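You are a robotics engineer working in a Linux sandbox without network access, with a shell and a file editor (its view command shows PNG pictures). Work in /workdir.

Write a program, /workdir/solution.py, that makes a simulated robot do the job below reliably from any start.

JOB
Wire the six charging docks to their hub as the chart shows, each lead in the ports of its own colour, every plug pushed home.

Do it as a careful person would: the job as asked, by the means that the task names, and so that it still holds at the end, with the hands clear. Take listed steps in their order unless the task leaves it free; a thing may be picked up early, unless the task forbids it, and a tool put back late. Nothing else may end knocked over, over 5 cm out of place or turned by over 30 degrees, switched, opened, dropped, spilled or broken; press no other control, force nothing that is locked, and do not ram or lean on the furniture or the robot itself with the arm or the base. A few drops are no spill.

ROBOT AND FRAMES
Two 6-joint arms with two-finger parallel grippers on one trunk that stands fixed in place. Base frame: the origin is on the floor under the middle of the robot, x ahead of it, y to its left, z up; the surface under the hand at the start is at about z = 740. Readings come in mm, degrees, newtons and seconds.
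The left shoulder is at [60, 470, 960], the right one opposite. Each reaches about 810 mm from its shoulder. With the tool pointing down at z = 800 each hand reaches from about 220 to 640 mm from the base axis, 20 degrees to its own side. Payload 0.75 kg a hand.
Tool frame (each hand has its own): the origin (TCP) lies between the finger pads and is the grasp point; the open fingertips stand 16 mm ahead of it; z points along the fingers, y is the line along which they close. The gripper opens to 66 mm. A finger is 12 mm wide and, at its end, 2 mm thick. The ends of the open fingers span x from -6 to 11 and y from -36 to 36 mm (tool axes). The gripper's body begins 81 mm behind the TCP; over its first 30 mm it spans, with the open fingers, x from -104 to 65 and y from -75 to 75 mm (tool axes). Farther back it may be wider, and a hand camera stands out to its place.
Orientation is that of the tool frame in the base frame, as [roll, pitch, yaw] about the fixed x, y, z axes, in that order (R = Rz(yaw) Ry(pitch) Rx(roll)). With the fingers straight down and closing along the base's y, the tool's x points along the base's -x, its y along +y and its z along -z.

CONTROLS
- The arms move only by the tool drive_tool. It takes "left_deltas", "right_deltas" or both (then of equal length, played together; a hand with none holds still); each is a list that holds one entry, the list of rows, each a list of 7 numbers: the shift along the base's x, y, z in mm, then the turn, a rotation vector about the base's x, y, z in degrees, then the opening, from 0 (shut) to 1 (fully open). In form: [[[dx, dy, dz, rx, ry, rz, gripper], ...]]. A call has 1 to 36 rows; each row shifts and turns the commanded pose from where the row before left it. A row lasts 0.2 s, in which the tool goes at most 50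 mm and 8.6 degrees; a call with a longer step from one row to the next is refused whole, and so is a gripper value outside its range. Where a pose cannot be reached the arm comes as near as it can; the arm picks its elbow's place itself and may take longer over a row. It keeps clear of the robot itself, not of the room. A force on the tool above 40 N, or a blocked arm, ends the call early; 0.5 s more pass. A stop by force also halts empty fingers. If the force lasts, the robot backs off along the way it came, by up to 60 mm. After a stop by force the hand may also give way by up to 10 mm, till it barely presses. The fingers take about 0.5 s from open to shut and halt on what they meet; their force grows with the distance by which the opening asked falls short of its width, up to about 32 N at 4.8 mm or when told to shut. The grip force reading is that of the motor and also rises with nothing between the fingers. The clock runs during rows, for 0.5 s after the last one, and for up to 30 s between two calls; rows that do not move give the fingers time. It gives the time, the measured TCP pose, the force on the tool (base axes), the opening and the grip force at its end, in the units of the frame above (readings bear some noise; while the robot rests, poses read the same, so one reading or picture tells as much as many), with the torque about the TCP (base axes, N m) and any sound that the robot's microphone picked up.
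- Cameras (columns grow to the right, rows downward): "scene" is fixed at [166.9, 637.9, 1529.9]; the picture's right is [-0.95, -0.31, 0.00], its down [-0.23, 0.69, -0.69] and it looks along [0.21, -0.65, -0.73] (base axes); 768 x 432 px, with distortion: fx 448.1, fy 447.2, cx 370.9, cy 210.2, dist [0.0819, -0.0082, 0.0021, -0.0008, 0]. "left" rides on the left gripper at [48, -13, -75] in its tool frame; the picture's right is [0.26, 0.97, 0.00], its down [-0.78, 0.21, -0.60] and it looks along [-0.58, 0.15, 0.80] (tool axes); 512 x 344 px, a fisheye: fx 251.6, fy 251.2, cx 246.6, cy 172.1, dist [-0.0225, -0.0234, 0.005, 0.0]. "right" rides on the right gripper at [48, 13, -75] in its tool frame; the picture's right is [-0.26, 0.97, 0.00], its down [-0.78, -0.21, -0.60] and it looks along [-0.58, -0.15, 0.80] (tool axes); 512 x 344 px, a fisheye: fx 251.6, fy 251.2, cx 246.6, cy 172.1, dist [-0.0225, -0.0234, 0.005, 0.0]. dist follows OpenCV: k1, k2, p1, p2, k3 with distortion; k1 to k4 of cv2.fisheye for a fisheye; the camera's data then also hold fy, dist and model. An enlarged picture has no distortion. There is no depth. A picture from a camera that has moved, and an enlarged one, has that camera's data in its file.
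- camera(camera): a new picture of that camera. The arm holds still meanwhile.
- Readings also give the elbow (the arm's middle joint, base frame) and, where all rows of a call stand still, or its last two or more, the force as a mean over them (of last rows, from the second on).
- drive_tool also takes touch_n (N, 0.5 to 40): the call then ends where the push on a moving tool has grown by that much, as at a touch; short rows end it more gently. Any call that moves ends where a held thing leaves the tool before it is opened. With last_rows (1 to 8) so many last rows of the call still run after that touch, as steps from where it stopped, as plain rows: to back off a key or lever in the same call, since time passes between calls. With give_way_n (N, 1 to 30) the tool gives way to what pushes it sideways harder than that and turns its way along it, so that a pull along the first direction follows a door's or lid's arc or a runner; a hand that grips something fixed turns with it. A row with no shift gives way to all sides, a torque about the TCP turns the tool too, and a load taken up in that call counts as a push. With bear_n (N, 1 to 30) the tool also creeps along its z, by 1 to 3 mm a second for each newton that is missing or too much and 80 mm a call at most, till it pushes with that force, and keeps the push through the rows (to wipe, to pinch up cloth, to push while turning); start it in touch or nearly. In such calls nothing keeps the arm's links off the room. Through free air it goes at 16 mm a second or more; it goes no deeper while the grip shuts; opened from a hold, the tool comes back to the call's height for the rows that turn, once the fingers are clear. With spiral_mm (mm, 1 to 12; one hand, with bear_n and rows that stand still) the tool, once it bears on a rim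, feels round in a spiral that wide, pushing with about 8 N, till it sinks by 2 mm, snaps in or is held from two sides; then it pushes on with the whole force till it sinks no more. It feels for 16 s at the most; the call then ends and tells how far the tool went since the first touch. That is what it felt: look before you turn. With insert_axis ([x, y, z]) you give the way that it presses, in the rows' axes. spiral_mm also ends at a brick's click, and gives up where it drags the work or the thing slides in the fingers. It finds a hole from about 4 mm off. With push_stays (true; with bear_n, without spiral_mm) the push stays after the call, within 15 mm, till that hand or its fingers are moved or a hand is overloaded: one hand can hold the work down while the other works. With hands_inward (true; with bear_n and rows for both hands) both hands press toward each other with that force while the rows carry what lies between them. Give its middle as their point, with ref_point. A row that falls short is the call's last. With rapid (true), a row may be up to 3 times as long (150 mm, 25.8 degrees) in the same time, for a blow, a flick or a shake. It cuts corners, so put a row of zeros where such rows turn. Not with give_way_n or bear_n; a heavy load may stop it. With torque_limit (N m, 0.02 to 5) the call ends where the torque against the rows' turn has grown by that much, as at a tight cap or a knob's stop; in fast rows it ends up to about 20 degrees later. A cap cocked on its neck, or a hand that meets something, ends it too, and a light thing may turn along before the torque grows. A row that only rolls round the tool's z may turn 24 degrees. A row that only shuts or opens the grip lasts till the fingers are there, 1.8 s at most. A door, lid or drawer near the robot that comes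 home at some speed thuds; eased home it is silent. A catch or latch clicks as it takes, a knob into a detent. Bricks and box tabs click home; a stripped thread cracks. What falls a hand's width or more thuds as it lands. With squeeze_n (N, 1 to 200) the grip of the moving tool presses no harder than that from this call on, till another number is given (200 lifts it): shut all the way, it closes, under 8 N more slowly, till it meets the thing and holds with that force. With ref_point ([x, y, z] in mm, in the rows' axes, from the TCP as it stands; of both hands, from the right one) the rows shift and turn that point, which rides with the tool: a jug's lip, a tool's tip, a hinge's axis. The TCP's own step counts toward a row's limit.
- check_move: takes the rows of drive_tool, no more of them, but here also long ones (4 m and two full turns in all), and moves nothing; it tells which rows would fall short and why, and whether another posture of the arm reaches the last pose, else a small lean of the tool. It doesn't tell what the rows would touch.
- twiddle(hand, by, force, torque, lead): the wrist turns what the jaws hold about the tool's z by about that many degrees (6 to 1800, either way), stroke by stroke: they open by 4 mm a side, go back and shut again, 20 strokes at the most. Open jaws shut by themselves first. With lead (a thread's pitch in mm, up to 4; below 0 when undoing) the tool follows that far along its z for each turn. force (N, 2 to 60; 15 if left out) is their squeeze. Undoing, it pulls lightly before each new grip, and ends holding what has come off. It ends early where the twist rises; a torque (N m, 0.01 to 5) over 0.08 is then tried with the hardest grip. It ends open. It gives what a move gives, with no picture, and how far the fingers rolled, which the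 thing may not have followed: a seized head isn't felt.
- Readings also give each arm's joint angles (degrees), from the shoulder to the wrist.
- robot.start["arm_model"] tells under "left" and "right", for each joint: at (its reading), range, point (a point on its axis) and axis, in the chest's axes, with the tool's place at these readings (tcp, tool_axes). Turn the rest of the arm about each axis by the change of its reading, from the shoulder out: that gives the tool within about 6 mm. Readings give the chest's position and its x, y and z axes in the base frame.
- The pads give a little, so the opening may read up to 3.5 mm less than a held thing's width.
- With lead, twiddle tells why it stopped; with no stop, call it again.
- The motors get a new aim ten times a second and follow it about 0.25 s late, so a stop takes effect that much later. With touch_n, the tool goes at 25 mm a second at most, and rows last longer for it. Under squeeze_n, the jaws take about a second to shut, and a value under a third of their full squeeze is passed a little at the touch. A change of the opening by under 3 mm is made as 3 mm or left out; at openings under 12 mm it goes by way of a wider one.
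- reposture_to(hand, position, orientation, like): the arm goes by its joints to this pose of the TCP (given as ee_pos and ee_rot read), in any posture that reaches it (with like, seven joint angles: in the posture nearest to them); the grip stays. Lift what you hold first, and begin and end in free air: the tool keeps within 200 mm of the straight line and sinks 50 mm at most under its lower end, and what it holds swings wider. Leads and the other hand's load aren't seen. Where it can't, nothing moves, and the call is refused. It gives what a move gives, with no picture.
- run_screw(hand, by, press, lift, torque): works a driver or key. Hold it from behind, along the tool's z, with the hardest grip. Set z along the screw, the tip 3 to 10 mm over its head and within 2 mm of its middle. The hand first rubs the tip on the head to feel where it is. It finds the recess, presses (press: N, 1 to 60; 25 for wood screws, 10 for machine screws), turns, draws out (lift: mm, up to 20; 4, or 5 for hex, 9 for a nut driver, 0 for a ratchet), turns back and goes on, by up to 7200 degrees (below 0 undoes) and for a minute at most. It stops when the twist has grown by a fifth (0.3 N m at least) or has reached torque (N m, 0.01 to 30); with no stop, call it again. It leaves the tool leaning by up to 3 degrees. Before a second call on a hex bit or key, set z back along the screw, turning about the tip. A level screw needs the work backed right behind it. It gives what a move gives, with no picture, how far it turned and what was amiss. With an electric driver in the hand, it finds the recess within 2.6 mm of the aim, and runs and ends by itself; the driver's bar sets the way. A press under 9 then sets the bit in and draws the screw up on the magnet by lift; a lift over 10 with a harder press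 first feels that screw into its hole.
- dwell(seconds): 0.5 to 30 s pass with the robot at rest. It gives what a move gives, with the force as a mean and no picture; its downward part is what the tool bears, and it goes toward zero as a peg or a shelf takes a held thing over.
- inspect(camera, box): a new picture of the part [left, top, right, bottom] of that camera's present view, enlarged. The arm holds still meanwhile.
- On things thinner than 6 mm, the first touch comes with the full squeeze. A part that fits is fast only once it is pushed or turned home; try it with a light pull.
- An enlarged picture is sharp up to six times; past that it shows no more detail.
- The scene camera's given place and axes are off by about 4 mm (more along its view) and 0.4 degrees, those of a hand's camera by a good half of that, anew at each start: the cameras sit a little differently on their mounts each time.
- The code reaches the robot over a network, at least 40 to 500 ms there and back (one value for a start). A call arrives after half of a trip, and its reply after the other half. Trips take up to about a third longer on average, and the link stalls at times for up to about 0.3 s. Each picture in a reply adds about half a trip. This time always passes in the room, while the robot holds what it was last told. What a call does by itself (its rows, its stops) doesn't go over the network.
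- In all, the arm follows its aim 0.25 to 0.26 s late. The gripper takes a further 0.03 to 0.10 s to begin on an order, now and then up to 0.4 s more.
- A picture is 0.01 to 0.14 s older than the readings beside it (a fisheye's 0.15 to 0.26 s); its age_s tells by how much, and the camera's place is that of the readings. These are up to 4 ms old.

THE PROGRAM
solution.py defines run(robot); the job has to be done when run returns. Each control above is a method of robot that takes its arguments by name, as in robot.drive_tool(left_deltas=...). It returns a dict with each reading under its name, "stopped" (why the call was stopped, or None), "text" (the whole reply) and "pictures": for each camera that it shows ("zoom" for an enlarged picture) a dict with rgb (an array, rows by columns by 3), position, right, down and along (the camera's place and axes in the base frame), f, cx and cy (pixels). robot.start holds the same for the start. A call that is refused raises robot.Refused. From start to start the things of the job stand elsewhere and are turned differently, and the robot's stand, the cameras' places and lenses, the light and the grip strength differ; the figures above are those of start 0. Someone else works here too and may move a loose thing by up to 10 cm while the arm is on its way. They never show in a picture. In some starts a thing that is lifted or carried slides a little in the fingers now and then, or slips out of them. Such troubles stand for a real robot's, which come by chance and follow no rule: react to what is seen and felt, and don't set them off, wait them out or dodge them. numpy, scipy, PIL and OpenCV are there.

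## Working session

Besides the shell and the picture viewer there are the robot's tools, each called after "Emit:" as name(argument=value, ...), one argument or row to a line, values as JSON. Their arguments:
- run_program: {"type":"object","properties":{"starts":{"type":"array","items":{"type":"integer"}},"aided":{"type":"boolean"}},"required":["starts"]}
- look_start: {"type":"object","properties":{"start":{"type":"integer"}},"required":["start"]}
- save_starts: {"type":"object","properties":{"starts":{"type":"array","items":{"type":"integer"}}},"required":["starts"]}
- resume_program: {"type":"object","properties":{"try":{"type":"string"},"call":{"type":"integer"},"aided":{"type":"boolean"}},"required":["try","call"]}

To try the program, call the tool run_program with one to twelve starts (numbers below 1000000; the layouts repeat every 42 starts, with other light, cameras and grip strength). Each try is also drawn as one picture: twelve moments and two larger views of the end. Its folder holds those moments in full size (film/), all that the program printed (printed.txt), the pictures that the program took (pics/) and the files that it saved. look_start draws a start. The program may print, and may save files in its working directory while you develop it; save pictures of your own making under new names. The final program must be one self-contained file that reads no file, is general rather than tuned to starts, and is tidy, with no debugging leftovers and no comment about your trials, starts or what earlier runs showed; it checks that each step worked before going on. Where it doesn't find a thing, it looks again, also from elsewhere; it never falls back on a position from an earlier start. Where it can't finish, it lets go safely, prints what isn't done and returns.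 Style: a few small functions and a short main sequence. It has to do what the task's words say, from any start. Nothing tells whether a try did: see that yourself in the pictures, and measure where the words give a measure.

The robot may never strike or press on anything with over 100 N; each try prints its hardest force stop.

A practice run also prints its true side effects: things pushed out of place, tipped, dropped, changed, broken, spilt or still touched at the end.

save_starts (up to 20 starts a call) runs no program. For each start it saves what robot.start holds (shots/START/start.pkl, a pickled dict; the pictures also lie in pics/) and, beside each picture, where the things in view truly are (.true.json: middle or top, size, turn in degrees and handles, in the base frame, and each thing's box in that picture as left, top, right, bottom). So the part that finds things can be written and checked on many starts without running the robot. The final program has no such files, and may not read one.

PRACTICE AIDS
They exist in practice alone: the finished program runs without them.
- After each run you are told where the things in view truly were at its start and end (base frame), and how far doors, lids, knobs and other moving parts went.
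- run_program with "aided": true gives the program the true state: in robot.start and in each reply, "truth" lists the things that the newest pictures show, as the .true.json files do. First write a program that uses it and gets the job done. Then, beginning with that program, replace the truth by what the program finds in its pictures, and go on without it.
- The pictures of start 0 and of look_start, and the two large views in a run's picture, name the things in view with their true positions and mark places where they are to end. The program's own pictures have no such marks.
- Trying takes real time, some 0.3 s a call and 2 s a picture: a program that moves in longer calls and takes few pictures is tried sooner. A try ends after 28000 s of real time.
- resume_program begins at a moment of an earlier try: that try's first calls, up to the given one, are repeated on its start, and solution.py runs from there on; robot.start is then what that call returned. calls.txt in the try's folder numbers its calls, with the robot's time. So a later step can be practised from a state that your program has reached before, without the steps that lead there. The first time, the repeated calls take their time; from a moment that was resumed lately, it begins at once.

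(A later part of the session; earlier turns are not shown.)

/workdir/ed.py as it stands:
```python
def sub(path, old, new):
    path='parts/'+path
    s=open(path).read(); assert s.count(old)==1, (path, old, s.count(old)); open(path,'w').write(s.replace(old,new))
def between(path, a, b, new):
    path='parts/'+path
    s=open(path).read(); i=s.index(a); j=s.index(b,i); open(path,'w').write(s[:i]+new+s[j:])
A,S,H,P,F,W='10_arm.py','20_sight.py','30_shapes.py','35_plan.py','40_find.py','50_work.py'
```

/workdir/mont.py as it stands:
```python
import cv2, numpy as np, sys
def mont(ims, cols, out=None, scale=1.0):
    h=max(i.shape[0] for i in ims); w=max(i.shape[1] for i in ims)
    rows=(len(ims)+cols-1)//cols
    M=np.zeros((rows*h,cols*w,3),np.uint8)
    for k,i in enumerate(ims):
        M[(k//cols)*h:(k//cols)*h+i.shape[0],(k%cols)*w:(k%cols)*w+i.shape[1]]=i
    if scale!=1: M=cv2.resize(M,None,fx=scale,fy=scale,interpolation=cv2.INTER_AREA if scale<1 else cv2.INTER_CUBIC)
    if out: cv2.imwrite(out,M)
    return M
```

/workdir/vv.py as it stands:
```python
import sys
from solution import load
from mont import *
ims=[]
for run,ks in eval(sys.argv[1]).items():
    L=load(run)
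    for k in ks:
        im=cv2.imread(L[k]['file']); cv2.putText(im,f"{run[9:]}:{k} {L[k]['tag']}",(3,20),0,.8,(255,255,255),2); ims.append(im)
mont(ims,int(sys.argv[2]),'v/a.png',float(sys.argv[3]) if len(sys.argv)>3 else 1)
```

Emit:
run_program(
  starts=[6,8,9,0,14,16,20,21,22,23,24,25],
)

```text
start 6: the program ran to its end; ended at 1269 s after 945 calls; force stops 0; side effects: none; picture: runs/021_start6/film.png
truly, at the start (base frame, mm): blue lead middle [420.0, 246.0, 743.0]; flat blue plug middle [365.0, 82.0, 746.0], turned 175.0 degrees; round blue plug middle [393.0, 420.0, 746.0], turned -5.0 degrees; yellow lead middle [309.0, 137.0, 742.0]; flat yellow plug middle [295.0, -32.0, 746.0], turned 175.0 degrees; round yellow plug middle [322.0, 306.0, 746.0], turned -5.0 degrees; red lead middle [364.0, 148.0, 742.0]; flat red plug middle [345.0, -21.0, 746.0], turned 174.0 degrees; round red plug middle [383.0, 316.0, 746.0], turned -6.0 degrees; green lead middle [457.0, -365.0, 742.0]; flat green plug middle [431.0, -189.0, 746.0], turned 18.0 degrees; round green plug middle [535.0, -512.0, 746.0], turned -162.0 degrees; purple lead middle [270.0, -280.0, 742.0]; flat purple plug middle [276.0, -111.0, 746.0], turned -2.0 degrees; round purple plug middle [263.0, -450.0, 746.0], turned 178.0 degrees; orange lead middle [443.0, -278.0, 746.0]
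truly, at the end (base frame, mm): blue lead middle [426.0, 171.0, 754.0]; flat blue plug middle [487.0, 40.0, 770.0], turned -90.0 degrees; round blue plug middle [488.0, 295.0, 770.0], turned -90.0 degrees; yellow lead middle [414.0, 92.0, 755.0]; flat yellow plug middle [487.0, -32.0, 770.0], turned -90.0 degrees; round yellow plug middle [488.0, 210.0, 770.0], turned -89.0 degrees; red lead middle [400.0, 89.0, 753.0]; flat red plug middle [487.0, 4.0, 770.0], turned -90.0 degrees; round red plug middle [488.0, 125.0, 770.0], turned -90.0 degrees; green lead middle [342.0, -235.0, 754.0]; flat green plug middle [332.0, -196.0, 748.0], turned -136.0 degrees; round green plug middle [488.0, -225.0, 770.0], turned -90.0 degrees; purple lead middle [401.0, -226.0, 755.0]; round purple plug middle [488.0, -310.0, 770.0], turned -90.0 degrees; orange lead middle [429.0, -254.0, 756.0]; round orange plug middle [488.0, -395.0, 770.0], turned -91.0 degrees
{'GRIP': 22, '  from': 11, 'SETBACK': 3, 'STOPPED': 0, 'PRESS': 0, 'lay down': 11, 'RAKE': 1, 'DRAW': 4, 'REFUSED': 4, 'snap': 11}
Not plugged in: green flat

start 8: the program ran to its end; ended at 1378 s after 912 calls; force stops 0; side effects: none; picture: runs/021_start8/film.png
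truly, at the start (base frame, mm): blue lead middle [354.0, 54.0, 742.0]; flat blue plug middle [359.0, -116.0, 746.0], turned -178.0 degrees; round blue plug middle [349.0, 223.0, 746.0], turned 2.0 degrees; yellow lead middle [280.0, 51.0, 742.0]; flat yellow plug middle [277.0, -119.0, 746.0], turned 179.0 degrees; round yellow plug middle [283.0, 220.0, 746.0], turned -1.0 degrees; red lead middle [467.0, -26.0, 742.0]; flat red plug middle [457.0, -196.0, 746.0], turned 177.0 degrees; round red plug middle [477.0, 143.0, 746.0], turned -3.0 degrees; green lead middle [431.0, -440.0, 742.0]; flat green plug middle [440.0, -271.0, 746.0], turned -3.0 degrees; round green plug middle [422.0, -610.0, 746.0], turned 177.0 degrees; purple lead middle [307.0, -472.0, 742.0]; flat purple plug middle [301.0, -303.0, 746.0], turned 2.0 degrees; round purple plug middle [313.0, -642.0, 746.0], turned -178.0 degrees; orange lead middle [472.0, -527.0, 742.0]
truly, at the end (base frame, mm): blue lead middle [419.0, 17.0, 754.0]; flat blue plug middle [487.0, -109.0, 770.0], turned -92.0 degrees; round blue plug middle [488.0, 145.0, 770.0], turned -90.0 degrees; yellow lead middle [415.0, -58.0, 762.0]; flat yellow plug middle [487.0, -182.0, 770.0], turned -91.0 degrees; round yellow plug middle [488.0, 60.0, 770.0], turned -90.0 degrees; red lead middle [402.0, -71.0, 753.0]; green lead middle [378.0, -297.0, 753.0]; flat green plug middle [373.0, -186.0, 748.0], turned -79.0 degrees; round green plug middle [488.0, -375.0, 770.0], turned 90.0 degrees; purple lead middle [401.0, -377.0, 757.0]; flat purple plug middle [487.0, -290.0, 770.0], turned -90.0 degrees; round purple plug middle [488.0, -460.0, 770.0], turned -90.0 degrees; orange lead middle [425.0, -402.0, 755.0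]; flat orange plug middle [487.0, -255.0, 770.0], turned -88.0 degrees; round orange plug middle [488.0, -545.0, 770.0], turned -90.0 degrees
{'GRIP': 21, '  from': 11, 'SETBACK': 3, 'STOPPED': 0, 'PRESS': 0, 'lay down': 10, 'RAKE': 3, 'DRAW': 3, 'REFUSED': 6, 'snap': 11}
Not plugged in: green flat

start 9: the program ran to its end; ended at 964 s after 653 calls; force stops 0; side effects: none; picture: runs/021_start9/film.png
truly, at the start (base frame, mm): blue lead middle [418.0, 132.0, 742.0]; flat blue plug middle [363.0, -28.0, 746.0], turned 161.0 degrees; round blue plug middle [473.0, 293.0, 746.0], turned -19.0 degrees; yellow lead middle [268.0, 37.0, 742.0]; flat yellow plug middle [275.0, -133.0, 746.0], turned -178.0 degrees; round yellow plug middle [260.0, 206.0, 746.0], turned 2.0 degrees; red lead middle [431.0, 132.0, 742.0]; flat red plug middle [433.0, -38.0, 746.0], turned -179.0 degrees; round red plug middle [429.0, 302.0, 746.0], turned 1.0 degrees; green lead middle [433.0, -285.0, 742.0]; flat green plug middle [438.0, -116.0, 746.0], turned -1.0 degrees; round green plug middle [429.0, -456.0, 746.0], turned 179.0 degrees; purple lead middle [309.0, -288.0, 742.0]; flat purple plug middle [313.0, -119.0, 746.0], turned -1.0 degrees; round purple plug middle [305.0, -459.0, 746.0], turned 179.0 degrees; orange lead middle [389.0, -423.0, 742.0]
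truly, at the end (base frame, mm): blue lead middle [426.0, 67.0, 756.0]; flat blue plug middle [487.0, -60.0, 770.0], turned -91.0 degrees; round blue plug middle [487.0, 195.0, 771.0], turned -90.0 degrees; yellow lead middle [416.0, -8.0, 759.0]; flat yellow plug middle [488.0, -132.0, 770.0], turned -90.0 degrees; round yellow plug middle [488.0, 110.0, 770.0], turned -90.0 degrees; red lead middle [395.0, -23.0, 752.0]; flat red plug middle [487.0, -96.0, 770.0], turned -90.0 degrees; round red plug middle [488.0, 25.0, 770.0], turned -91.0 degrees; green lead middle [403.0, -248.0, 755.0]; round green plug middle [488.0, -325.0, 770.0], turned -90.0 degrees; purple lead middle [400.0, -325.0, 759.0]; flat purple plug middle [487.0, -240.0, 770.0], turned -90.0 degrees; round purple plug middle [488.0, -410.0, 770.0], turned -90.0 degrees; orange lead middle [435.0, -355.0, 764.0]; round orange plug middle [488.0, -495.0, 770.0], turned -90.0 degrees
{'GRIP': 15, '  from': 13, 'SETBACK': 1, 'STOPPED': 0, 'PRESS': 0, 'lay down': 2, 'RAKE': 0, 'DRAW': 1, 'REFUSED': 1, 'snap': 12}
All twelve plugs are home.

start 0: the program ran to its end; ended at 997 s after 715 calls; force stops 0; side effects: none; picture: runs/021_start0/film.png
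truly, at the start (base frame, mm): blue lead middle [448.0, 197.0, 744.0]; flat blue plug middle [431.0, 30.0, 746.0], turned 179.0 degrees; round blue plug middle [472.0, 364.0, 746.0], turned -9.0 degrees; yellow lead middle [314.0, 100.0, 742.0]; flat yellow plug middle [314.0, -70.0, 746.0], turned -180.0 degrees; round yellow plug middle [314.0, 269.0, 746.0], turned 0.0 degrees; red lead middle [468.0, 130.0, 744.0]; flat red plug middle [450.0, -40.0, 746.0], turned 175.0 degrees; round red plug middle [483.0, 298.0, 746.0], turned -6.0 degrees; green lead middle [470.0, -379.0, 742.0]; flat green plug middle [450.0, -212.0, 746.0], turned 12.0 degrees; round green plug middle [520.0, -544.0, 746.0], turned -168.0 degrees; purple lead middle [409.0, -411.0, 742.0]; flat purple plug middle [354.0, -251.0, 746.0], turned 19.0 degrees; round purple plug middle [465.0, -572.0, 746.0], turned -161.0 degrees; orange lead middle [450.0, -276.0, 743.0]
truly, at the end (base frame, mm): blue lead middle [465.0, 122.0, 759.0]; flat blue plug middle [537.0, -10.0, 770.0], turned -91.0 degrees; round blue plug middle [537.0, 245.0, 770.0], turned -90.0 degrees; yellow lead middle [464.0, 43.0, 760.0]; flat yellow plug middle [537.0, -82.0, 770.0], turned -91.0 degrees; round yellow plug middle [538.0, 160.0, 770.0], turned -90.0 degrees; red lead middle [448.0, 42.0, 753.0]; flat red plug middle [537.0, -46.0, 770.0], turned -90.0 degrees; round red plug middle [538.0, 75.0, 770.0], turned -90.0 degrees; green lead middle [482.0, -247.0, 758.0]; flat green plug middle [537.0, -118.0, 770.0], turned -90.0 degrees; round green plug middle [538.0, -275.0, 770.0], turned -89.0 degrees; purple lead middle [451.0, -279.0, 755.0]; flat purple plug middle [537.0, -190.0, 770.0],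 turned -90.0 degrees; round purple plug middle [537.0, -360.0, 771.0], turned -90.0 degrees; orange lead middle [486.0, -298.0, 757.0]
{'GRIP': 16, '  from': 13, 'SETBACK': 2, 'STOPPED': 0, 'PRESS': 0, 'lay down': 3, 'RAKE': 0, 'DRAW': 2, 'REFUSED': 0, 'snap': 12}
All twelve plugs are home.

start 14: the program ran to its end; ended at 858 s after 591 calls; force stops 0; side effects: none; picture: runs/021_start14/film.png
truly, at the start (base frame, mm): blue lead middle [356.0, 97.0, 742.0]; flat blue plug middle [357.0, -73.0, 746.0], turned -180.0 degrees; round blue plug middle [355.0, 267.0, 746.0], turned 0.0 degrees; yellow lead middle [287.0, 151.0, 742.0]; flat yellow plug middle [260.0, -17.0, 746.0], turned 171.0 degrees; round yellow plug middle [313.0, 318.0, 746.0], turned -9.0 degrees; red lead middle [445.0, 152.0, 742.0]; flat red plug middle [432.0, -17.0, 746.0], turned 175.0 degrees; round red plug middle [458.0, 321.0, 746.0], turned -5.0 degrees; green lead middle [419.0, -262.0, 742.0]; flat green plug middle [427.0, -92.0, 746.0], turned -2.0 degrees; round green plug middle [412.0, -432.0, 746.0], turned -180.0 degrees; purple lead middle [276.0, -349.0, 742.0]; flat purple plug middle [272.0, -180.0, 746.0], turned 2.0 degrees; round purple plug middle [281.0, -519.0, 746.0], turned -178.0 degrees; orange lead middle [436.0, -340.0, 743.0]
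truly, at the end (base frame, mm): blue lead middle [421.0, 122.0, 759.0]; round blue plug middle [488.0, 245.0, 770.0], turned -90.0 degrees; yellow lead middle [415.0, 42.0, 759.0]; round yellow plug middle [488.0, 160.0, 770.0], turned -90.0 degrees; red lead middle [396.0, 18.0, 753.0]; green lead middle [414.0, -207.0, 763.0]; round green plug middle [488.0, -275.0, 770.0], turned -90.0 degrees; purple lead middle [400.0, -276.0, 759.0]; flat purple plug middle [487.0, -190.0, 770.0], turned -90.0 degrees; round purple plug middle [488.0, -360.0, 771.0], turned -90.0 degrees; orange lead middle [431.0, -303.0, 760.0]; flat orange plug middle [487.0, -154.0, 770.0], turned -89.0 degrees; round orange plug middle [488.0, -445.0, 770.0], turned -90.0 degrees; lighted hand mirror middle [595.0, -445.0, 822.0], turned -90.0 degrees; lint remover middle [595.0, -360.0, 813.0], turned -90.0 degrees; nail buffer middle [595.0, -275.0, 814.0], turned -90.0 degrees
{'GRIP': 13, '  from': 12, 'SETBACK': 0, 'STOPPED': 0, 'PRESS': 0, 'lay down': 1, 'RAKE': 0, 'DRAW': 0, 'REFUSED': 0, 'snap': 12}
All twelve plugs are home.

start 16: the program ran to its end; ended at 791 s after 573 calls; force stops 0; side effects: none; picture: runs/021_start16/film.png
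truly, at the start (base frame, mm): blue lead middle [427.0, 198.0, 745.0]; flat blue plug middle [460.0, 32.0, 746.0], turned -173.0 degrees; round blue plug middle [420.0, 368.0, 746.0], turned 7.0 degrees; yellow lead middle [304.0, 140.0, 742.0]; flat yellow plug middle [274.0, -27.0, 746.0], turned 170.0 degrees; round yellow plug middle [334.0, 307.0, 746.0], turned -10.0 degrees; red lead middle [431.0, 62.0, 742.0]; flat red plug middle [467.0, -104.0, 746.0], turned -172.0 degrees; round red plug middle [422.0, 232.0, 746.0], turned 8.0 degrees; green lead middle [403.0, -251.0, 742.0]; flat green plug middle [404.0, -82.0, 746.0], turned 0.0 degrees; round green plug middle [402.0, -421.0, 746.0], turned 180.0 degrees; purple lead middle [319.0, -234.0, 743.0]; flat purple plug middle [358.0, -70.0, 746.0], turned -14.0 degrees; round purple plug middle [276.0, -399.0, 746.0], turned 165.0 degrees; orange lead middle [337.0, -291.0, 743.0]
truly, at the end (base frame, mm): blue lead middle [421.0, 122.0, 753.0]; flat blue plug middle [487.0, -10.0, 770.0], turned -91.0 degrees; round blue plug middle [488.0, 245.0, 770.0], turned -90.0 degrees; yellow lead middle [415.0, 42.0, 760.0]; flat yellow plug middle [487.0, -82.0, 770.0], turned -91.0 degrees; round yellow plug middle [488.0, 160.0, 770.0], turned -90.0 degrees; red lead middle [395.0, 21.0, 754.0]; flat red plug middle [487.0, -46.0, 770.0], turned -90.0 degrees; round red plug middle [488.0, 75.0, 770.0], turned -90.0 degrees; green lead middle [400.0, -201.0, 753.0]; flat green plug middle [487.0, -118.0, 770.0], turned -90.0 degrees; round green plug middle [488.0, -275.0, 770.0], turned -90.0 degrees; purple lead middle [408.0, -279.0, 757.0]; flat purple plug middle [487.0, -190.0, 770.0], turned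 -90.0 degrees; orange lead middle [423.0, -303.0, 760.0]; flat orange plug middle [487.0, -154.0, 770.0], turned -90.0 degrees
{'GRIP': 12, '  from': 13, 'SETBACK': 0, 'STOPPED': 0, 'PRESS': 0, 'lay down': 0, 'RAKE': 0, 'DRAW': 0, 'REFUSED': 0, 'snap': 12}
All twelve plugs are home.

start 20: the program ran to its end; ended at 1117 s after 643 calls; force stops 1, the hardest at 51 N; side effects: none; picture: runs/021_start20/film.png
truly, at the start (base frame, mm): blue lead middle [336.0, 94.0, 742.0]; flat blue plug middle [336.0, -76.0, 746.0], turned -180.0 degrees; round blue plug middle [335.0, 264.0, 746.0], turned 0.0 degrees; yellow lead middle [267.0, 122.0, 742.0]; flat yellow plug middle [260.0, -48.0, 746.0], turned 178.0 degrees; round yellow plug middle [274.0, 291.0, 746.0], turned -2.0 degrees; red lead middle [428.0, 135.0, 742.0]; flat red plug middle [459.0, -32.0, 746.0], turned -170.0 degrees; round red plug middle [398.0, 302.0, 746.0], turned 10.0 degrees; green lead middle [441.0, -270.0, 742.0]; flat green plug middle [442.0, -101.0, 746.0], turned 0.0 degrees; round green plug middle [441.0, -440.0, 746.0], turned 180.0 degrees; purple lead middle [297.0, -372.0, 742.0]; flat purple plug middle [320.0, -205.0, 746.0], turned -8.0 degrees; round purple plug middle [274.0, -541.0, 746.0], turned 172.0 degrees; orange lead middle [352.0, -371.0, 742.0]
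truly, at the end (base frame, mm): blue lead middle [421.0, 122.0, 759.0]; round blue plug middle [488.0, 245.0, 770.0], turned -90.0 degrees; yellow lead middle [415.0, 41.0, 759.0]; flat yellow plug middle [487.0, -82.0, 770.0], turned -90.0 degrees; round yellow plug middle [488.0, 160.0, 770.0], turned -90.0 degrees; red lead middle [396.0, 18.0, 752.0]; flat red plug middle [487.0, -46.0, 770.0], turned -90.0 degrees; round red plug middle [488.0, 75.0, 770.0], turned -90.0 degrees; green lead middle [400.0, -202.0, 754.0]; purple lead middle [400.0, -276.0, 759.0]; flat purple plug middle [487.0, -190.0, 770.0], turned -90.0 degrees; round purple plug middle [488.0, -360.0, 770.0], turned -90.0 degrees; orange lead middle [433.0, -306.0, 763.0]; flat orange plug middle [487.0, -154.0, 770.0], turned -89.0 degrees; round orange plug middle [488.0, -445.0, 770.0], turned -90.0 degrees; lighted hand mirror middle [595.0, -445.0, 822.0], turned -90.0 degrees
{'GRIP': 15, '  from': 12, 'SETBACK': 2, 'STOPPED': 1, 'PRESS': 0, 'lay down': 2, 'RAKE': 0, 'DRAW': 0, 'REFUSED': 0, 'snap': 12}
All twelve plugs are home.

start 21: the program ran to its end; ended at 785 s after 584 calls; force stops 0; side effects: none; picture: runs/021_start21/film.png
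truly, at the start (base frame, mm): blue lead middle [372.0, 103.0, 742.0]; flat blue plug middle [365.0, -67.0, 746.0], turned 178.0 degrees; round blue plug middle [378.0, 272.0, 746.0], turned -2.0 degrees; yellow lead middle [294.0, 139.0, 742.0]; flat yellow plug middle [326.0, -27.0, 746.0], turned -169.0 degrees; round yellow plug middle [261.0, 306.0, 746.0], turned 11.0 degrees; red lead middle [465.0, 144.0, 742.0]; flat red plug middle [459.0, -26.0, 746.0], turned 178.0 degrees; round red plug middle [471.0, 313.0, 746.0], turned -2.0 degrees; green lead middle [475.0, -400.0, 742.0]; flat green plug middle [443.0, -233.0, 746.0], turned 18.0 degrees; round green plug middle [549.0, -556.0, 746.0], turned -162.0 degrees; purple lead middle [379.0, -268.0, 744.0]; flat purple plug middle [417.0, -107.0, 746.0], turned -16.0 degrees; round purple plug middle [327.0, -426.0, 747.0], turned 153.0 degrees; orange lead middle [351.0, -349.0, 743.0]
truly, at the end (base frame, mm): blue lead middle [420.0, 122.0, 760.0]; round blue plug middle [488.0, 245.0, 770.0], turned -90.0 degrees; yellow lead middle [415.0, 43.0, 760.0]; flat yellow plug middle [487.0, -82.0, 770.0], turned -91.0 degrees; round yellow plug middle [488.0, 160.0, 770.0], turned -90.0 degrees; red lead middle [397.0, 22.0, 753.0]; flat red plug middle [487.0, -46.0, 770.0], turned -89.0 degrees; round red plug middle [488.0, 75.0, 770.0], turned -90.0 degrees; green lead middle [400.0, -222.0, 755.0]; flat green plug middle [487.0, -118.0, 770.0], turned -90.0 degrees; round green plug middle [488.0, -275.0, 770.0], turned -90.0 degrees; purple lead middle [409.0, -273.0, 762.0]; round purple plug middle [488.0, -360.0, 770.0], turned -90.0 degrees; orange lead middle [424.0, -303.0, 765.0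]; flat orange plug middle [488.0, -154.0, 770.0], turned -90.0 degrees; round orange plug middle [488.0, -445.0, 770.0], turned -90.0 degrees
{'GRIP': 13, '  from': 12, 'SETBACK': 0, 'STOPPED': 0, 'PRESS': 0, 'lay down': 1, 'RAKE': 0, 'DRAW': 0, 'REFUSED': 0, 'snap': 12}
All twelve plugs are home.

start 22: the program ran to its end; ended at 788 s after 610 calls; force stops 0; side effects: none; picture: runs/021_start22/film.png
truly, at the start (base frame, mm): blue lead middle [360.0, 110.0, 742.0]; flat blue plug middle [380.0, -59.0, 746.0], turned -173.0 degrees; round blue plug middle [340.0, 278.0, 746.0], turned 7.0 degrees; yellow lead middle [294.0, 147.0, 742.0]; flat yellow plug middle [324.0, -21.0, 746.0], turned -170.0 degrees; round yellow plug middle [263.0, 313.0, 746.0], turned 10.0 degrees; red lead middle [444.0, 85.0, 742.0]; flat red plug middle [449.0, -85.0, 746.0], turned -178.0 degrees; round red plug middle [439.0, 254.0, 746.0], turned 2.0 degrees; green lead middle [473.0, -365.0, 743.0]; flat green plug middle [434.0, -208.0, 746.0], turned 8.0 degrees; round green plug middle [488.0, -539.0, 746.0], turned -170.0 degrees; purple lead middle [286.0, -325.0, 742.0]; flat purple plug middle [313.0, -158.0, 746.0], turned -9.0 degrees; round purple plug middle [258.0, -493.0, 746.0], turned 171.0 degrees; orange lead middle [435.0, -294.0, 742.0]
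truly, at the end (base frame, mm): blue lead middle [420.0, 122.0, 760.0]; flat blue plug middle [487.0, -10.0, 770.0], turned -90.0 degrees; round blue plug middle [488.0, 245.0, 771.0], turned -90.0 degrees; yellow lead middle [415.0, 42.0, 759.0]; flat yellow plug middle [487.0, -82.0, 770.0], turned -90.0 degrees; round yellow plug middle [488.0, 160.0, 770.0], turned -90.0 degrees; red lead middle [397.0, 24.0, 752.0]; flat red plug middle [487.0, -46.0, 770.0], turned -90.0 degrees; round red plug middle [488.0, 75.0, 770.0], turned -90.0 degrees; green lead middle [400.0, -189.0, 755.0]; flat green plug middle [487.0, -118.0, 770.0], turned -90.0 degrees; round green plug middle [487.0, -275.0, 770.0], turned -89.0 degrees; purple lead middle [401.0, -276.0, 755.0]; flat purple plug middle [487.0, -190.0, 770.0], turned -90.0 degrees; round purple plug middle [488.0, -360.0, 770.0], turned -90.0 degrees; orange lead middle [436.0, -306.0, 759.0]
{'GRIP': 13, '  from': 13, 'SETBACK': 1, 'STOPPED': 0, 'PRESS': 0, 'lay down': 1, 'RAKE': 0, 'DRAW': 0, 'REFUSED': 0, 'snap': 12}
All twelve plugs are home.

start 23: the program ran to its end; ended at 774 s after 573 calls; force stops 0; side effects: none; picture: runs/021_start23/film.png
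truly, at the start (base frame, mm): blue lead middle [415.0, 172.0, 743.0]; flat blue plug middle [457.0, 8.0, 746.0], turned -168.0 degrees; round blue plug middle [373.0, 336.0, 746.0], turned 14.0 degrees; yellow lead middle [276.0, 88.0, 742.0]; flat yellow plug middle [294.0, -81.0, 746.0], turned -174.0 degrees; round yellow plug middle [257.0, 256.0, 746.0], turned 6.0 degrees; red lead middle [443.0, 157.0, 742.0]; flat red plug middle [402.0, -8.0, 746.0], turned 171.0 degrees; round red plug middle [483.0, 323.0, 746.0], turned -13.0 degrees; green lead middle [425.0, -319.0, 742.0]; flat green plug middle [418.0, -150.0, 746.0], turned 3.0 degrees; round green plug middle [433.0, -489.0, 746.0], turned -177.0 degrees; purple lead middle [294.0, -350.0, 742.0]; flat purple plug middle [281.0, -181.0, 746.0], turned 5.0 degrees; round purple plug middle [307.0, -519.0, 746.0], turned -175.0 degrees; orange lead middle [360.0, -353.0, 742.0]
truly, at the end (base frame, mm): blue lead middle [420.0, 120.0, 755.0]; round blue plug middle [487.0, 245.0, 770.0], turned -89.0 degrees; yellow lead middle [414.0, 42.0, 758.0]; flat yellow plug middle [487.0, -81.0, 770.0], turned -91.0 degrees; round yellow plug middle [488.0, 160.0, 770.0], turned -90.0 degrees; red lead middle [398.0, 16.0, 753.0]; flat red plug middle [487.0, -46.0, 770.0], turned -90.0 degrees; round red plug middle [488.0, 75.0, 770.0], turned -90.0 degrees; green lead middle [400.0, -202.0, 753.0]; round green plug middle [488.0, -275.0, 770.0], turned -90.0 degrees; purple lead middle [401.0, -277.0, 756.0]; flat purple plug middle [488.0, -190.0, 770.0], turned -90.0 degrees; round purple plug middle [488.0, -360.0, 770.0], turned -90.0 degrees; orange lead middle [433.0, -306.0, 763.0]; round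 orange plug middle [488.0, -445.0, 770.0], turned -90.0 degrees; lighted hand mirror middle [595.0, -445.0, 822.0], turned -90.0 degrees
{'GRIP': 12, '  from': 12, 'SETBACK': 0, 'STOPPED': 0, 'PRESS': 0, 'lay down': 0, 'RAKE': 0, 'DRAW': 1, 'REFUSED': 0, 'snap': 12}
All twelve plugs are home.

start 24: the program ran to its end; ended at 1122 s after 746 calls; force stops 1, the hardest at 54 N; side effects: none; picture: runs/021_start24/film.png
truly, at the start (base frame, mm): blue lead middle [342.0, 148.0, 742.0]; flat blue plug middle [335.0, -21.0, 746.0], turned 178.0 degrees; round blue plug middle [349.0, 317.0, 746.0], turned -2.0 degrees; yellow lead middle [260.0, 114.0, 742.0]; flat yellow plug middle [251.0, -56.0, 746.0], turned 177.0 degrees; round yellow plug middle [268.0, 283.0, 746.0], turned -3.0 degrees; red lead middle [402.0, 24.0, 742.0]; flat red plug middle [309.0, -120.0, 746.0], turned 161.0 degrees; round red plug middle [421.0, 201.0, 746.0], turned -19.0 degrees; green lead middle [361.0, -352.0, 743.0]; flat green plug middle [374.0, -176.0, 746.0], turned 9.0 degrees; round green plug middle [427.0, -511.0, 746.0], turned -171.0 degrees; purple lead middle [233.0, -423.0, 742.0]; flat purple plug middle [234.0, -254.0, 746.0], turned 0.0 degrees; round purple plug middle [232.0, -593.0, 746.0], turned 180.0 degrees; orange lead middle [385.0, -466.0, 742.0]
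truly, at the end (base frame, mm): blue lead middle [371.0, 72.0, 755.0]; flat blue plug middle [437.0, -60.0, 770.0], turned -91.0 degrees; round blue plug middle [438.0, 195.0, 770.0], turned -89.0 degrees; yellow lead middle [368.0, -8.0, 755.0]; flat yellow plug middle [437.0, -132.0, 770.0], turned -90.0 degrees; round yellow plug middle [438.0, 110.0, 770.0], turned -90.0 degrees; red lead middle [399.0, -15.0, 753.0]; flat red plug middle [437.0, -96.0, 770.0], turned -90.0 degrees; round red plug middle [438.0, 25.0, 770.0], turned -90.0 degrees; green lead middle [350.0, -244.0, 753.0]; flat green plug middle [437.0, -168.0, 770.0], turned -90.0 degrees; round green plug middle [437.0, -325.0, 771.0], turned -17.0 degrees; purple lead middle [351.0, -327.0, 758.0]; flat purple plug middle [437.0, -240.0, 770.0], turned -90.0 degrees; round purple plug middle [437.0, -410.0, 771.0], turned -89.0 degrees; orange lead middle [391.0, -345.0, 755.0]
{'GRIP': 16, '  from': 13, 'SETBACK': 6, 'STOPPED': 1, 'PRESS': 0, 'lay down': 1, 'RAKE': 2, 'DRAW': 5, 'REFUSED': 0, 'snap': 12}
All twelve plugs are home.

start 25: the program ran to its end; ended at 939 s after 651 calls; force stops 0; side effects: none; picture: runs/021_start25/film.png
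truly, at the start (base frame, mm): blue lead middle [473.0, 247.0, 742.0]; flat blue plug middle [465.0, 73.0, 746.0], turned 173.0 degrees; round blue plug middle [507.0, 410.0, 746.0], turned -7.0 degrees; yellow lead middle [348.0, 217.0, 742.0]; flat yellow plug middle [314.0, 51.0, 746.0], turned 169.0 degrees; round yellow plug middle [382.0, 383.0, 746.0], turned -12.0 degrees; red lead middle [449.0, 71.0, 742.0]; flat red plug middle [465.0, -98.0, 746.0], turned -179.0 degrees; round red plug middle [458.0, 241.0, 746.0], turned 1.0 degrees; green lead middle [413.0, -192.0, 742.0]; flat green plug middle [391.0, -25.0, 746.0], turned 8.0 degrees; round green plug middle [436.0, -361.0, 746.0], turned -172.0 degrees; purple lead middle [348.0, -353.0, 742.0]; flat purple plug middle [315.0, -187.0, 746.0], turned 11.0 degrees; round purple plug middle [380.0, -520.0, 746.0], turned -169.0 degrees; orange lead middle [319.0, -233.0, 743.0]
truly, at the end (base frame, mm): blue lead middle [414.0, 179.0, 756.0]; round blue plug middle [488.0, 295.0, 770.0], turned -89.0 degrees; yellow lead middle [416.0, 92.0, 759.0]; round yellow plug middle [488.0, 210.0, 770.0], turned -90.0 degrees; red lead middle [396.0, 65.0, 752.0]; round red plug middle [488.0, 125.0, 770.0], turned -90.0 degrees; green lead middle [399.0, -150.0, 753.0]; purple lead middle [400.0, -227.0, 756.0]; round purple plug middle [488.0, -310.0, 770.0], turned -90.0 degrees; orange lead middle [423.0, -259.0, 760.0]; round orange plug middle [487.0, -395.0, 770.0], turned -91.0 degrees; lighted hand mirror middle [595.0, -395.0, 822.0], turned -90.0 degrees; lint remover middle [595.0, -310.0, 813.0], turned -90.0 degrees; cordless flosser middle [595.0, 295.0, 839.0], turned -90.0 degrees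; nail buffer middle [595.0, -225.0, 814.0], turned -90.0 degrees; sonic toothbrush middle [595.0, 210.0, 842.0], turned -90.0 degrees
{'GRIP': 12, '  from': 14, 'SETBACK': 0, 'STOPPED': 0, 'PRESS': 1, 'lay down': 0, 'RAKE': 0, 'DRAW': 0, 'REFUSED': 0, 'snap': 11}
All twelve plugs are home.
```

```bash
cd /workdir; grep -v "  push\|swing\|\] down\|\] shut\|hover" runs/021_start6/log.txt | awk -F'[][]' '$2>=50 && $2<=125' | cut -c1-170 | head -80
```

```text
[50] port [ 0.19 -0.28 -1.42] [1. 1. 1.]
[50]   from [-13.32  -0.95  -0.16   0.16   0.26  -0.05]
[51] port [ 0.16 -0.59 -1.27] [0.77 1.   0.  ]
[51] home? 0.61 [ 0.16 -0.04  0.05  0.6  -0.03  0.21] [0.63 0.95]
[51] RESULT ('orange', 'round') True
[53] lying green flat [0.42 0.2  1.   0.59] [ 427.27 -195.71  740.91] [ -0.91  -0.82 112.01]
[53] crowded [0.01 0.   0.   0.02] True 0
[53] DRAW ('green', 'flat') right 10 157 [20  0  0  0  0] [ 448.03 -253.1   746.  ] [ 372.63 -249.71  746.  ] [ 327.82 -294.    746.  ]
[54] drawn 218.5 [ 2.7  -0.03 31.6 ] F [ 1.9 -0.5 -0.7] w 1.1  
[57] lying green flat [0.83 0.49 0.5  0.35 0.3  0.13 0.34 0.14 0.85 0.59] [ 458.56 -250.92  745.5 ] [89.95 -0.09 -2.51]
[57] crowded [0. 0. 0. 0.] False 0
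[57] GRIP ('green', 'flat') right [20.  0.  0. -1.  0.] None 229.7
[59] lay down [-105.    0.  -24.] [0.   0.   0.32] True True
[59] REFUSED [ 33.97  24.96 108.75 -22.24  32.46  53.74] [ 45.87  28.35 113.76 -63.97 -11.45 120.47]
[61] lying green round [0.95 0.49 0.51 0.2 ] [389.66 -61.97 747.61] [20.37 -1.12 11.66]
[63] lying green round [0.98 0.57 0.54 0.3 ] [ 456.12 -354.48  742.22] [  5.22  -0.15 -89.07]
[65] lying green round [0.94 0.27 0.46 0.06] [389.99 -62.54 748.49] [23.74 -4.43 11.98]
[67] lying green round [0.98 0.54 0.58 0.16] [ 455.42 -354.31  743.18] [  3.59  -1.31 -89.27]
[70] lying green round [0.84 0.52 0.61 0.2  0.54 0.1  0.58 0.14 0.84 0.16] [390.33 -62.17 745.67] [11.54 -1.28 10.99]
[72] lying green round [0.98 0.5  0.57 0.28] [ 455.85 -354.42  742.94] [  4.32  -1.71 -89.27]
[84] lying green round [ 0.2   0.08  0.15  0.05  0.08 -0.08  0.05 -0.06  0.11 -0.  ] [352.12 -65.38 745.79] [ -0.51   0.04 178.76]
[90] SETBACK it was not found
[90] RESULT ('green', 'flat') False
[92] lying green round [0.98 0.55 0.53 0.19] [ 455.87 -354.37  742.97] [  5.51  -2.1  -89.41]
[92] crowded [0. 0. 0. 0.] False 0
[92] GRIP ('green', 'round') right [25.  0.  0. -1.  0.] 0 362.1
[95] held [0.97] [ 1.59 -0.11 -0.11  0.18 -0.53 -0.25] 11.8
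[96] port [ 0.81  0.91 -0.62] [0.92 0.98 0.78]
[96]   from [-13.48   0.07  -0.73   0.01   0.18   0.09]
[97] port [ 0.59  0.08 -0.46] [0.8 1.  0. ]
[97] home? 0.62 [ 0.34  0.08 -0.02 -2.98 -0.07 -0.02] [0.62 0.95]
[97] RESULT ('green', 'round') True
[99] lying blue flat [0.49 0.42 0.98 0.56] [363.8   79.75 744.54] [  2.64   1.52 -95.06]
[99] crowded [0.   0.03 0.09 0.  ] False 0
[99] GRIP ('blue', 'flat') left [25.  0.  0. -1.  0.] 0 411.6
[102] held [0.9] [-1.2  -1.53  1.06  0.81  0.74  0.02] 16.0
[103] port [ 2.23  0.67 -0.24] [1.   0.78 0.92]
[103]   from [-15.4   -1.81  -0.79   0.23   0.12   0.15]
[104] port [-0.24  0.01  0.91] [0.71 1.   0.  ]
[104] home? 0.51 [ 0.64  0.38 -0.03  0.16 -0.02 -0.04] [0.51 0.94]
[104] RESULT ('blue', 'flat') True
[106] lying blue round [0.98 0.55] [402.43 387.43 746.27] [-8.09 -1.05 81.93]
[106] crowded [0. 0. 0. 0.] False 0
[106] GRIP ('blue', 'round') left [25.  0.  0. -1.  0.] 0 459.5
[109] held [0.96] [-0.22  0.11 -0.22  0.52 -1.12  0.23] 11.8
[110] port [ 1.14  0.94 -0.66] [1. 1. 1.]
[110]   from [-14.78  -2.11  -1.14  -0.02   0.28  -0.32]
[111] port [ 1.06  0.84 -0.28] [0.79 1.   0.  ]
[111] home? 0.62 [ 0.65  0.11 -0.    0.73 -0.01 -0.28] [0.6  0.95]
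[111] RESULT ('blue', 'round') True
[113] lying red flat [0.61 0.23 0.98 0.35] [343.59 -21.66 743.36] [  2.44  -0.33 -98.09]
[113] crowded [0.01 0.01 0.01 0.01] False 0
[113] GRIP ('red', 'flat') left [25.  0.  0. -1.  0.] 0 505.6
[116] held [0.91] [-1.67 -0.17  1.19 -0.46  0.88 -0.28] 15.7
[117] port [0.75 0.49 0.25] [1. 0. 1.]
[117]   from [-14.93  -0.18  -0.63   0.02   0.27  -0.1 ]
[118] port [-0.57  0.31  0.92] [0.81 1.   0.  ]
[118] home? 0.48 [ 0.82  0.38  0.02 -0.08  0.2  -0.35] [0.51 0.94]
[118] RESULT ('red', 'flat') True
[121] lying red round [0.98 0.57] [380.73 310.91 745.31] [-2.28 -1.96 85.94]
[121] crowded [0.02 0.02 0.02 0.02] False 0
[121] GRIP ('red', 'round') left [25.  0.  0. -1.  0.] 0 561.0
[124] held [0.87] [-0.59 -0.05 -0.24 -0.51 -3.68 -0.02] 11.8
[125] port [ 0.44  0.01 -0.51] [0.98 1.   1.  ]
[125]   from [-14.72  -1.26   0.07   0.07  -0.06  -0.28]
```

```bash
cd /workdir && python3 vv.py "{'021_start6':[53,54,55,56,57,59,60,61,64,65,69,70]}" 4 0.75; grep "green\b.*flat\|lay down\|SETB\|DRAW\|RAKE\|lying green" runs/021_start6/log.txt | awk -F'[][]' '$2>=126' | cut -c1-150 | head -70
```

```text
[156] lying green flat [0.47 0.23 0.4  0.14 0.46 0.12 0.84 0.54] [389.26 -59.37 747.38] [94.62  0.63  1.82]
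[156] GRIP ('green', 'flat') left [20.  0.  0. -1.  0.] None 702.1
[158] lay down [-105.  -30.  -24.] [ 0.    0.   45.32] True True
[160] lying green flat [0.95 0.29] [ 396.8  -110.44  744.49] [-6.94 -1.19 14.8 ]
[160] GRIP ('green', 'flat') right [25.   -5.55  0.   -1.    0.  ] 0 831.3
[163] lay down [-105.    0.  -24.] [0.   0.   0.32] True True
[163] SETBACK it doesn't sit well in the fingers
[165] lying green flat [0.44 0.29 0.42 0.15 0.52 0.16 0.84 0.53] [386.68 -61.23 747.36] [94.04  1.99  4.42]
[165] GRIP ('green', 'flat') right [10.  0.  0. -5.  0.] None 865.1
[167] lay down [-105.  -30.  -24.] [0.   0.   0.32] True True
[169] lying green flat [0.43 0.38 0.48 0.15 0.54 0.14 0.84 0.48] [389.3  -94.4  747.13] [97.12 -0.56 -0.05]
[169] GRIP ('green', 'flat') right [20.  0.  0. -1.  0.] None 896.7
[171] lay down [-105.    0.  -24.] [0.   0.   0.32] True True
[173] lying green flat [0.47 0.24 0.46 0.12 0.54 0.12 0.84 0.48] [390.81 -65.31 746.5 ] [95.55 -2.5   3.37]
[173] DRAW ('green', 'flat') right 8 65 [20  0  0  0  0] [336.99 -75.15 746.  ] [346.31  -9.85 746.  ] [311.89  33.04 746.  ]
[174] SETBACK the fingers missed it or caught something else
[176] lying green flat [0.47 0.21 0.21 0.47 0.48 0.11 0.84 0.5 ] [390.94 -63.15 747.22] [95.89  0.16  1.67]
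[176] RAKE ('green', 'flat') right 20 [390.94 -63.15 747.22]
[178] lying green flat [0.56 0.33 0.4  0.25 0.41 0.25 0.85 0.56] [359.46 -55.2  744.65] [90.7   0.88 16.7 ]
[178] GRIP ('green', 'flat') right [20.  0.  0. -1.  0.] None 969.4
[180] lay down [-105.  -30.  -24.] [0.   0.   0.32] True True
[182] lying green flat [0.45 0.26 0.49 0.24 0.52 0.24 0.85 0.17] [388.08 -90.82 745.89] [95.23 -2.34  5.03]
[182] GRIP ('green', 'flat') right [10.  0.  0. -5.  0.] None 1000.3
[184] lay down [-105.   30.  -24.] [0.   0.   0.32] True True
[186] lying green flat [0.62 0.25 0.51 0.16 0.46 0.19 0.84 0.51] [388.8  -33.8  746.24] [90.81  0.49 15.04]
[186] GRIP ('green', 'flat') left [20.  0.  0. -1.  0.] None 828.3
[188] lay down [-105.  -30.  -24.] [  0.     0.   -44.68] True True
[190] lying green flat [0.53 0.36 0.46 0.11 0.41 0.11 0.84 0.13] [ 393.25 -104.56  744.28] [ 89.26  -1.3  -38.5 ]
[190] DRAW ('green', 'flat') left 8 66 [20  0  0  0  0] [345.4  -79.51 746.  ] [346.47 -39.85 746.  ] [314.25   4.72 746.  ]
[194] lying green flat [0.51 0.34 0.47 0.24 0.47 0.18 0.4  0.72] [346.67 -11.15 748.19] [89.43 -2.36  7.56]
[194] GRIP ('green', 'flat') right [20.  0.  0. -5.  0.] None 1100.8
[196] lay down [-105.    0.  -24.] [0.   0.   0.32] True True
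[198] lying green flat [0.64 0.33 0.48 0.17 0.5  0.23 0.84 0.49] [391.29 -66.59 746.9 ] [ 99.26   0.4  -26.07]
[198] GRIP ('green', 'flat') left [32.  0.  0. -1.  0.] None 1097.7
[200] lay down [-105.  -30.  -24.] [0.   0.   0.32] True True
[202] lying green flat [0.57 0.33 0.44 0.12 0.43 0.11 0.85 0.34] [ 385.68 -111.13  745.08] [ 89.55   0.23 -52.08]
[202] DRAW ('green', 'flat') left 8 73 [20  0  0  0  0] [346.55 -73.05 746.  ] [396.47 -39.58 746.  ] [404.68  14.81 746.  ]
[206] lying green flat [0.35 0.08 0.28 0.05 0.26 0.03 0.42 0.17] [427.23 -26.25 747.82] [ 94.94   0.42 -35.73]
[208] lying green flat [0.44 0.31 0.45 0.15 0.35 0.15 0.85 0.34] [428.29 -26.54 745.72] [ 95.14   0.12 -36.69]
[208] GRIP ('green', 'flat') left [20.   0.   0.  -1.   3.5] None 1196.5
[210] lay down [-155. -120.  -24.] [0.   0.   0.32] True True
[210] RESULT ('green', 'flat') False
```

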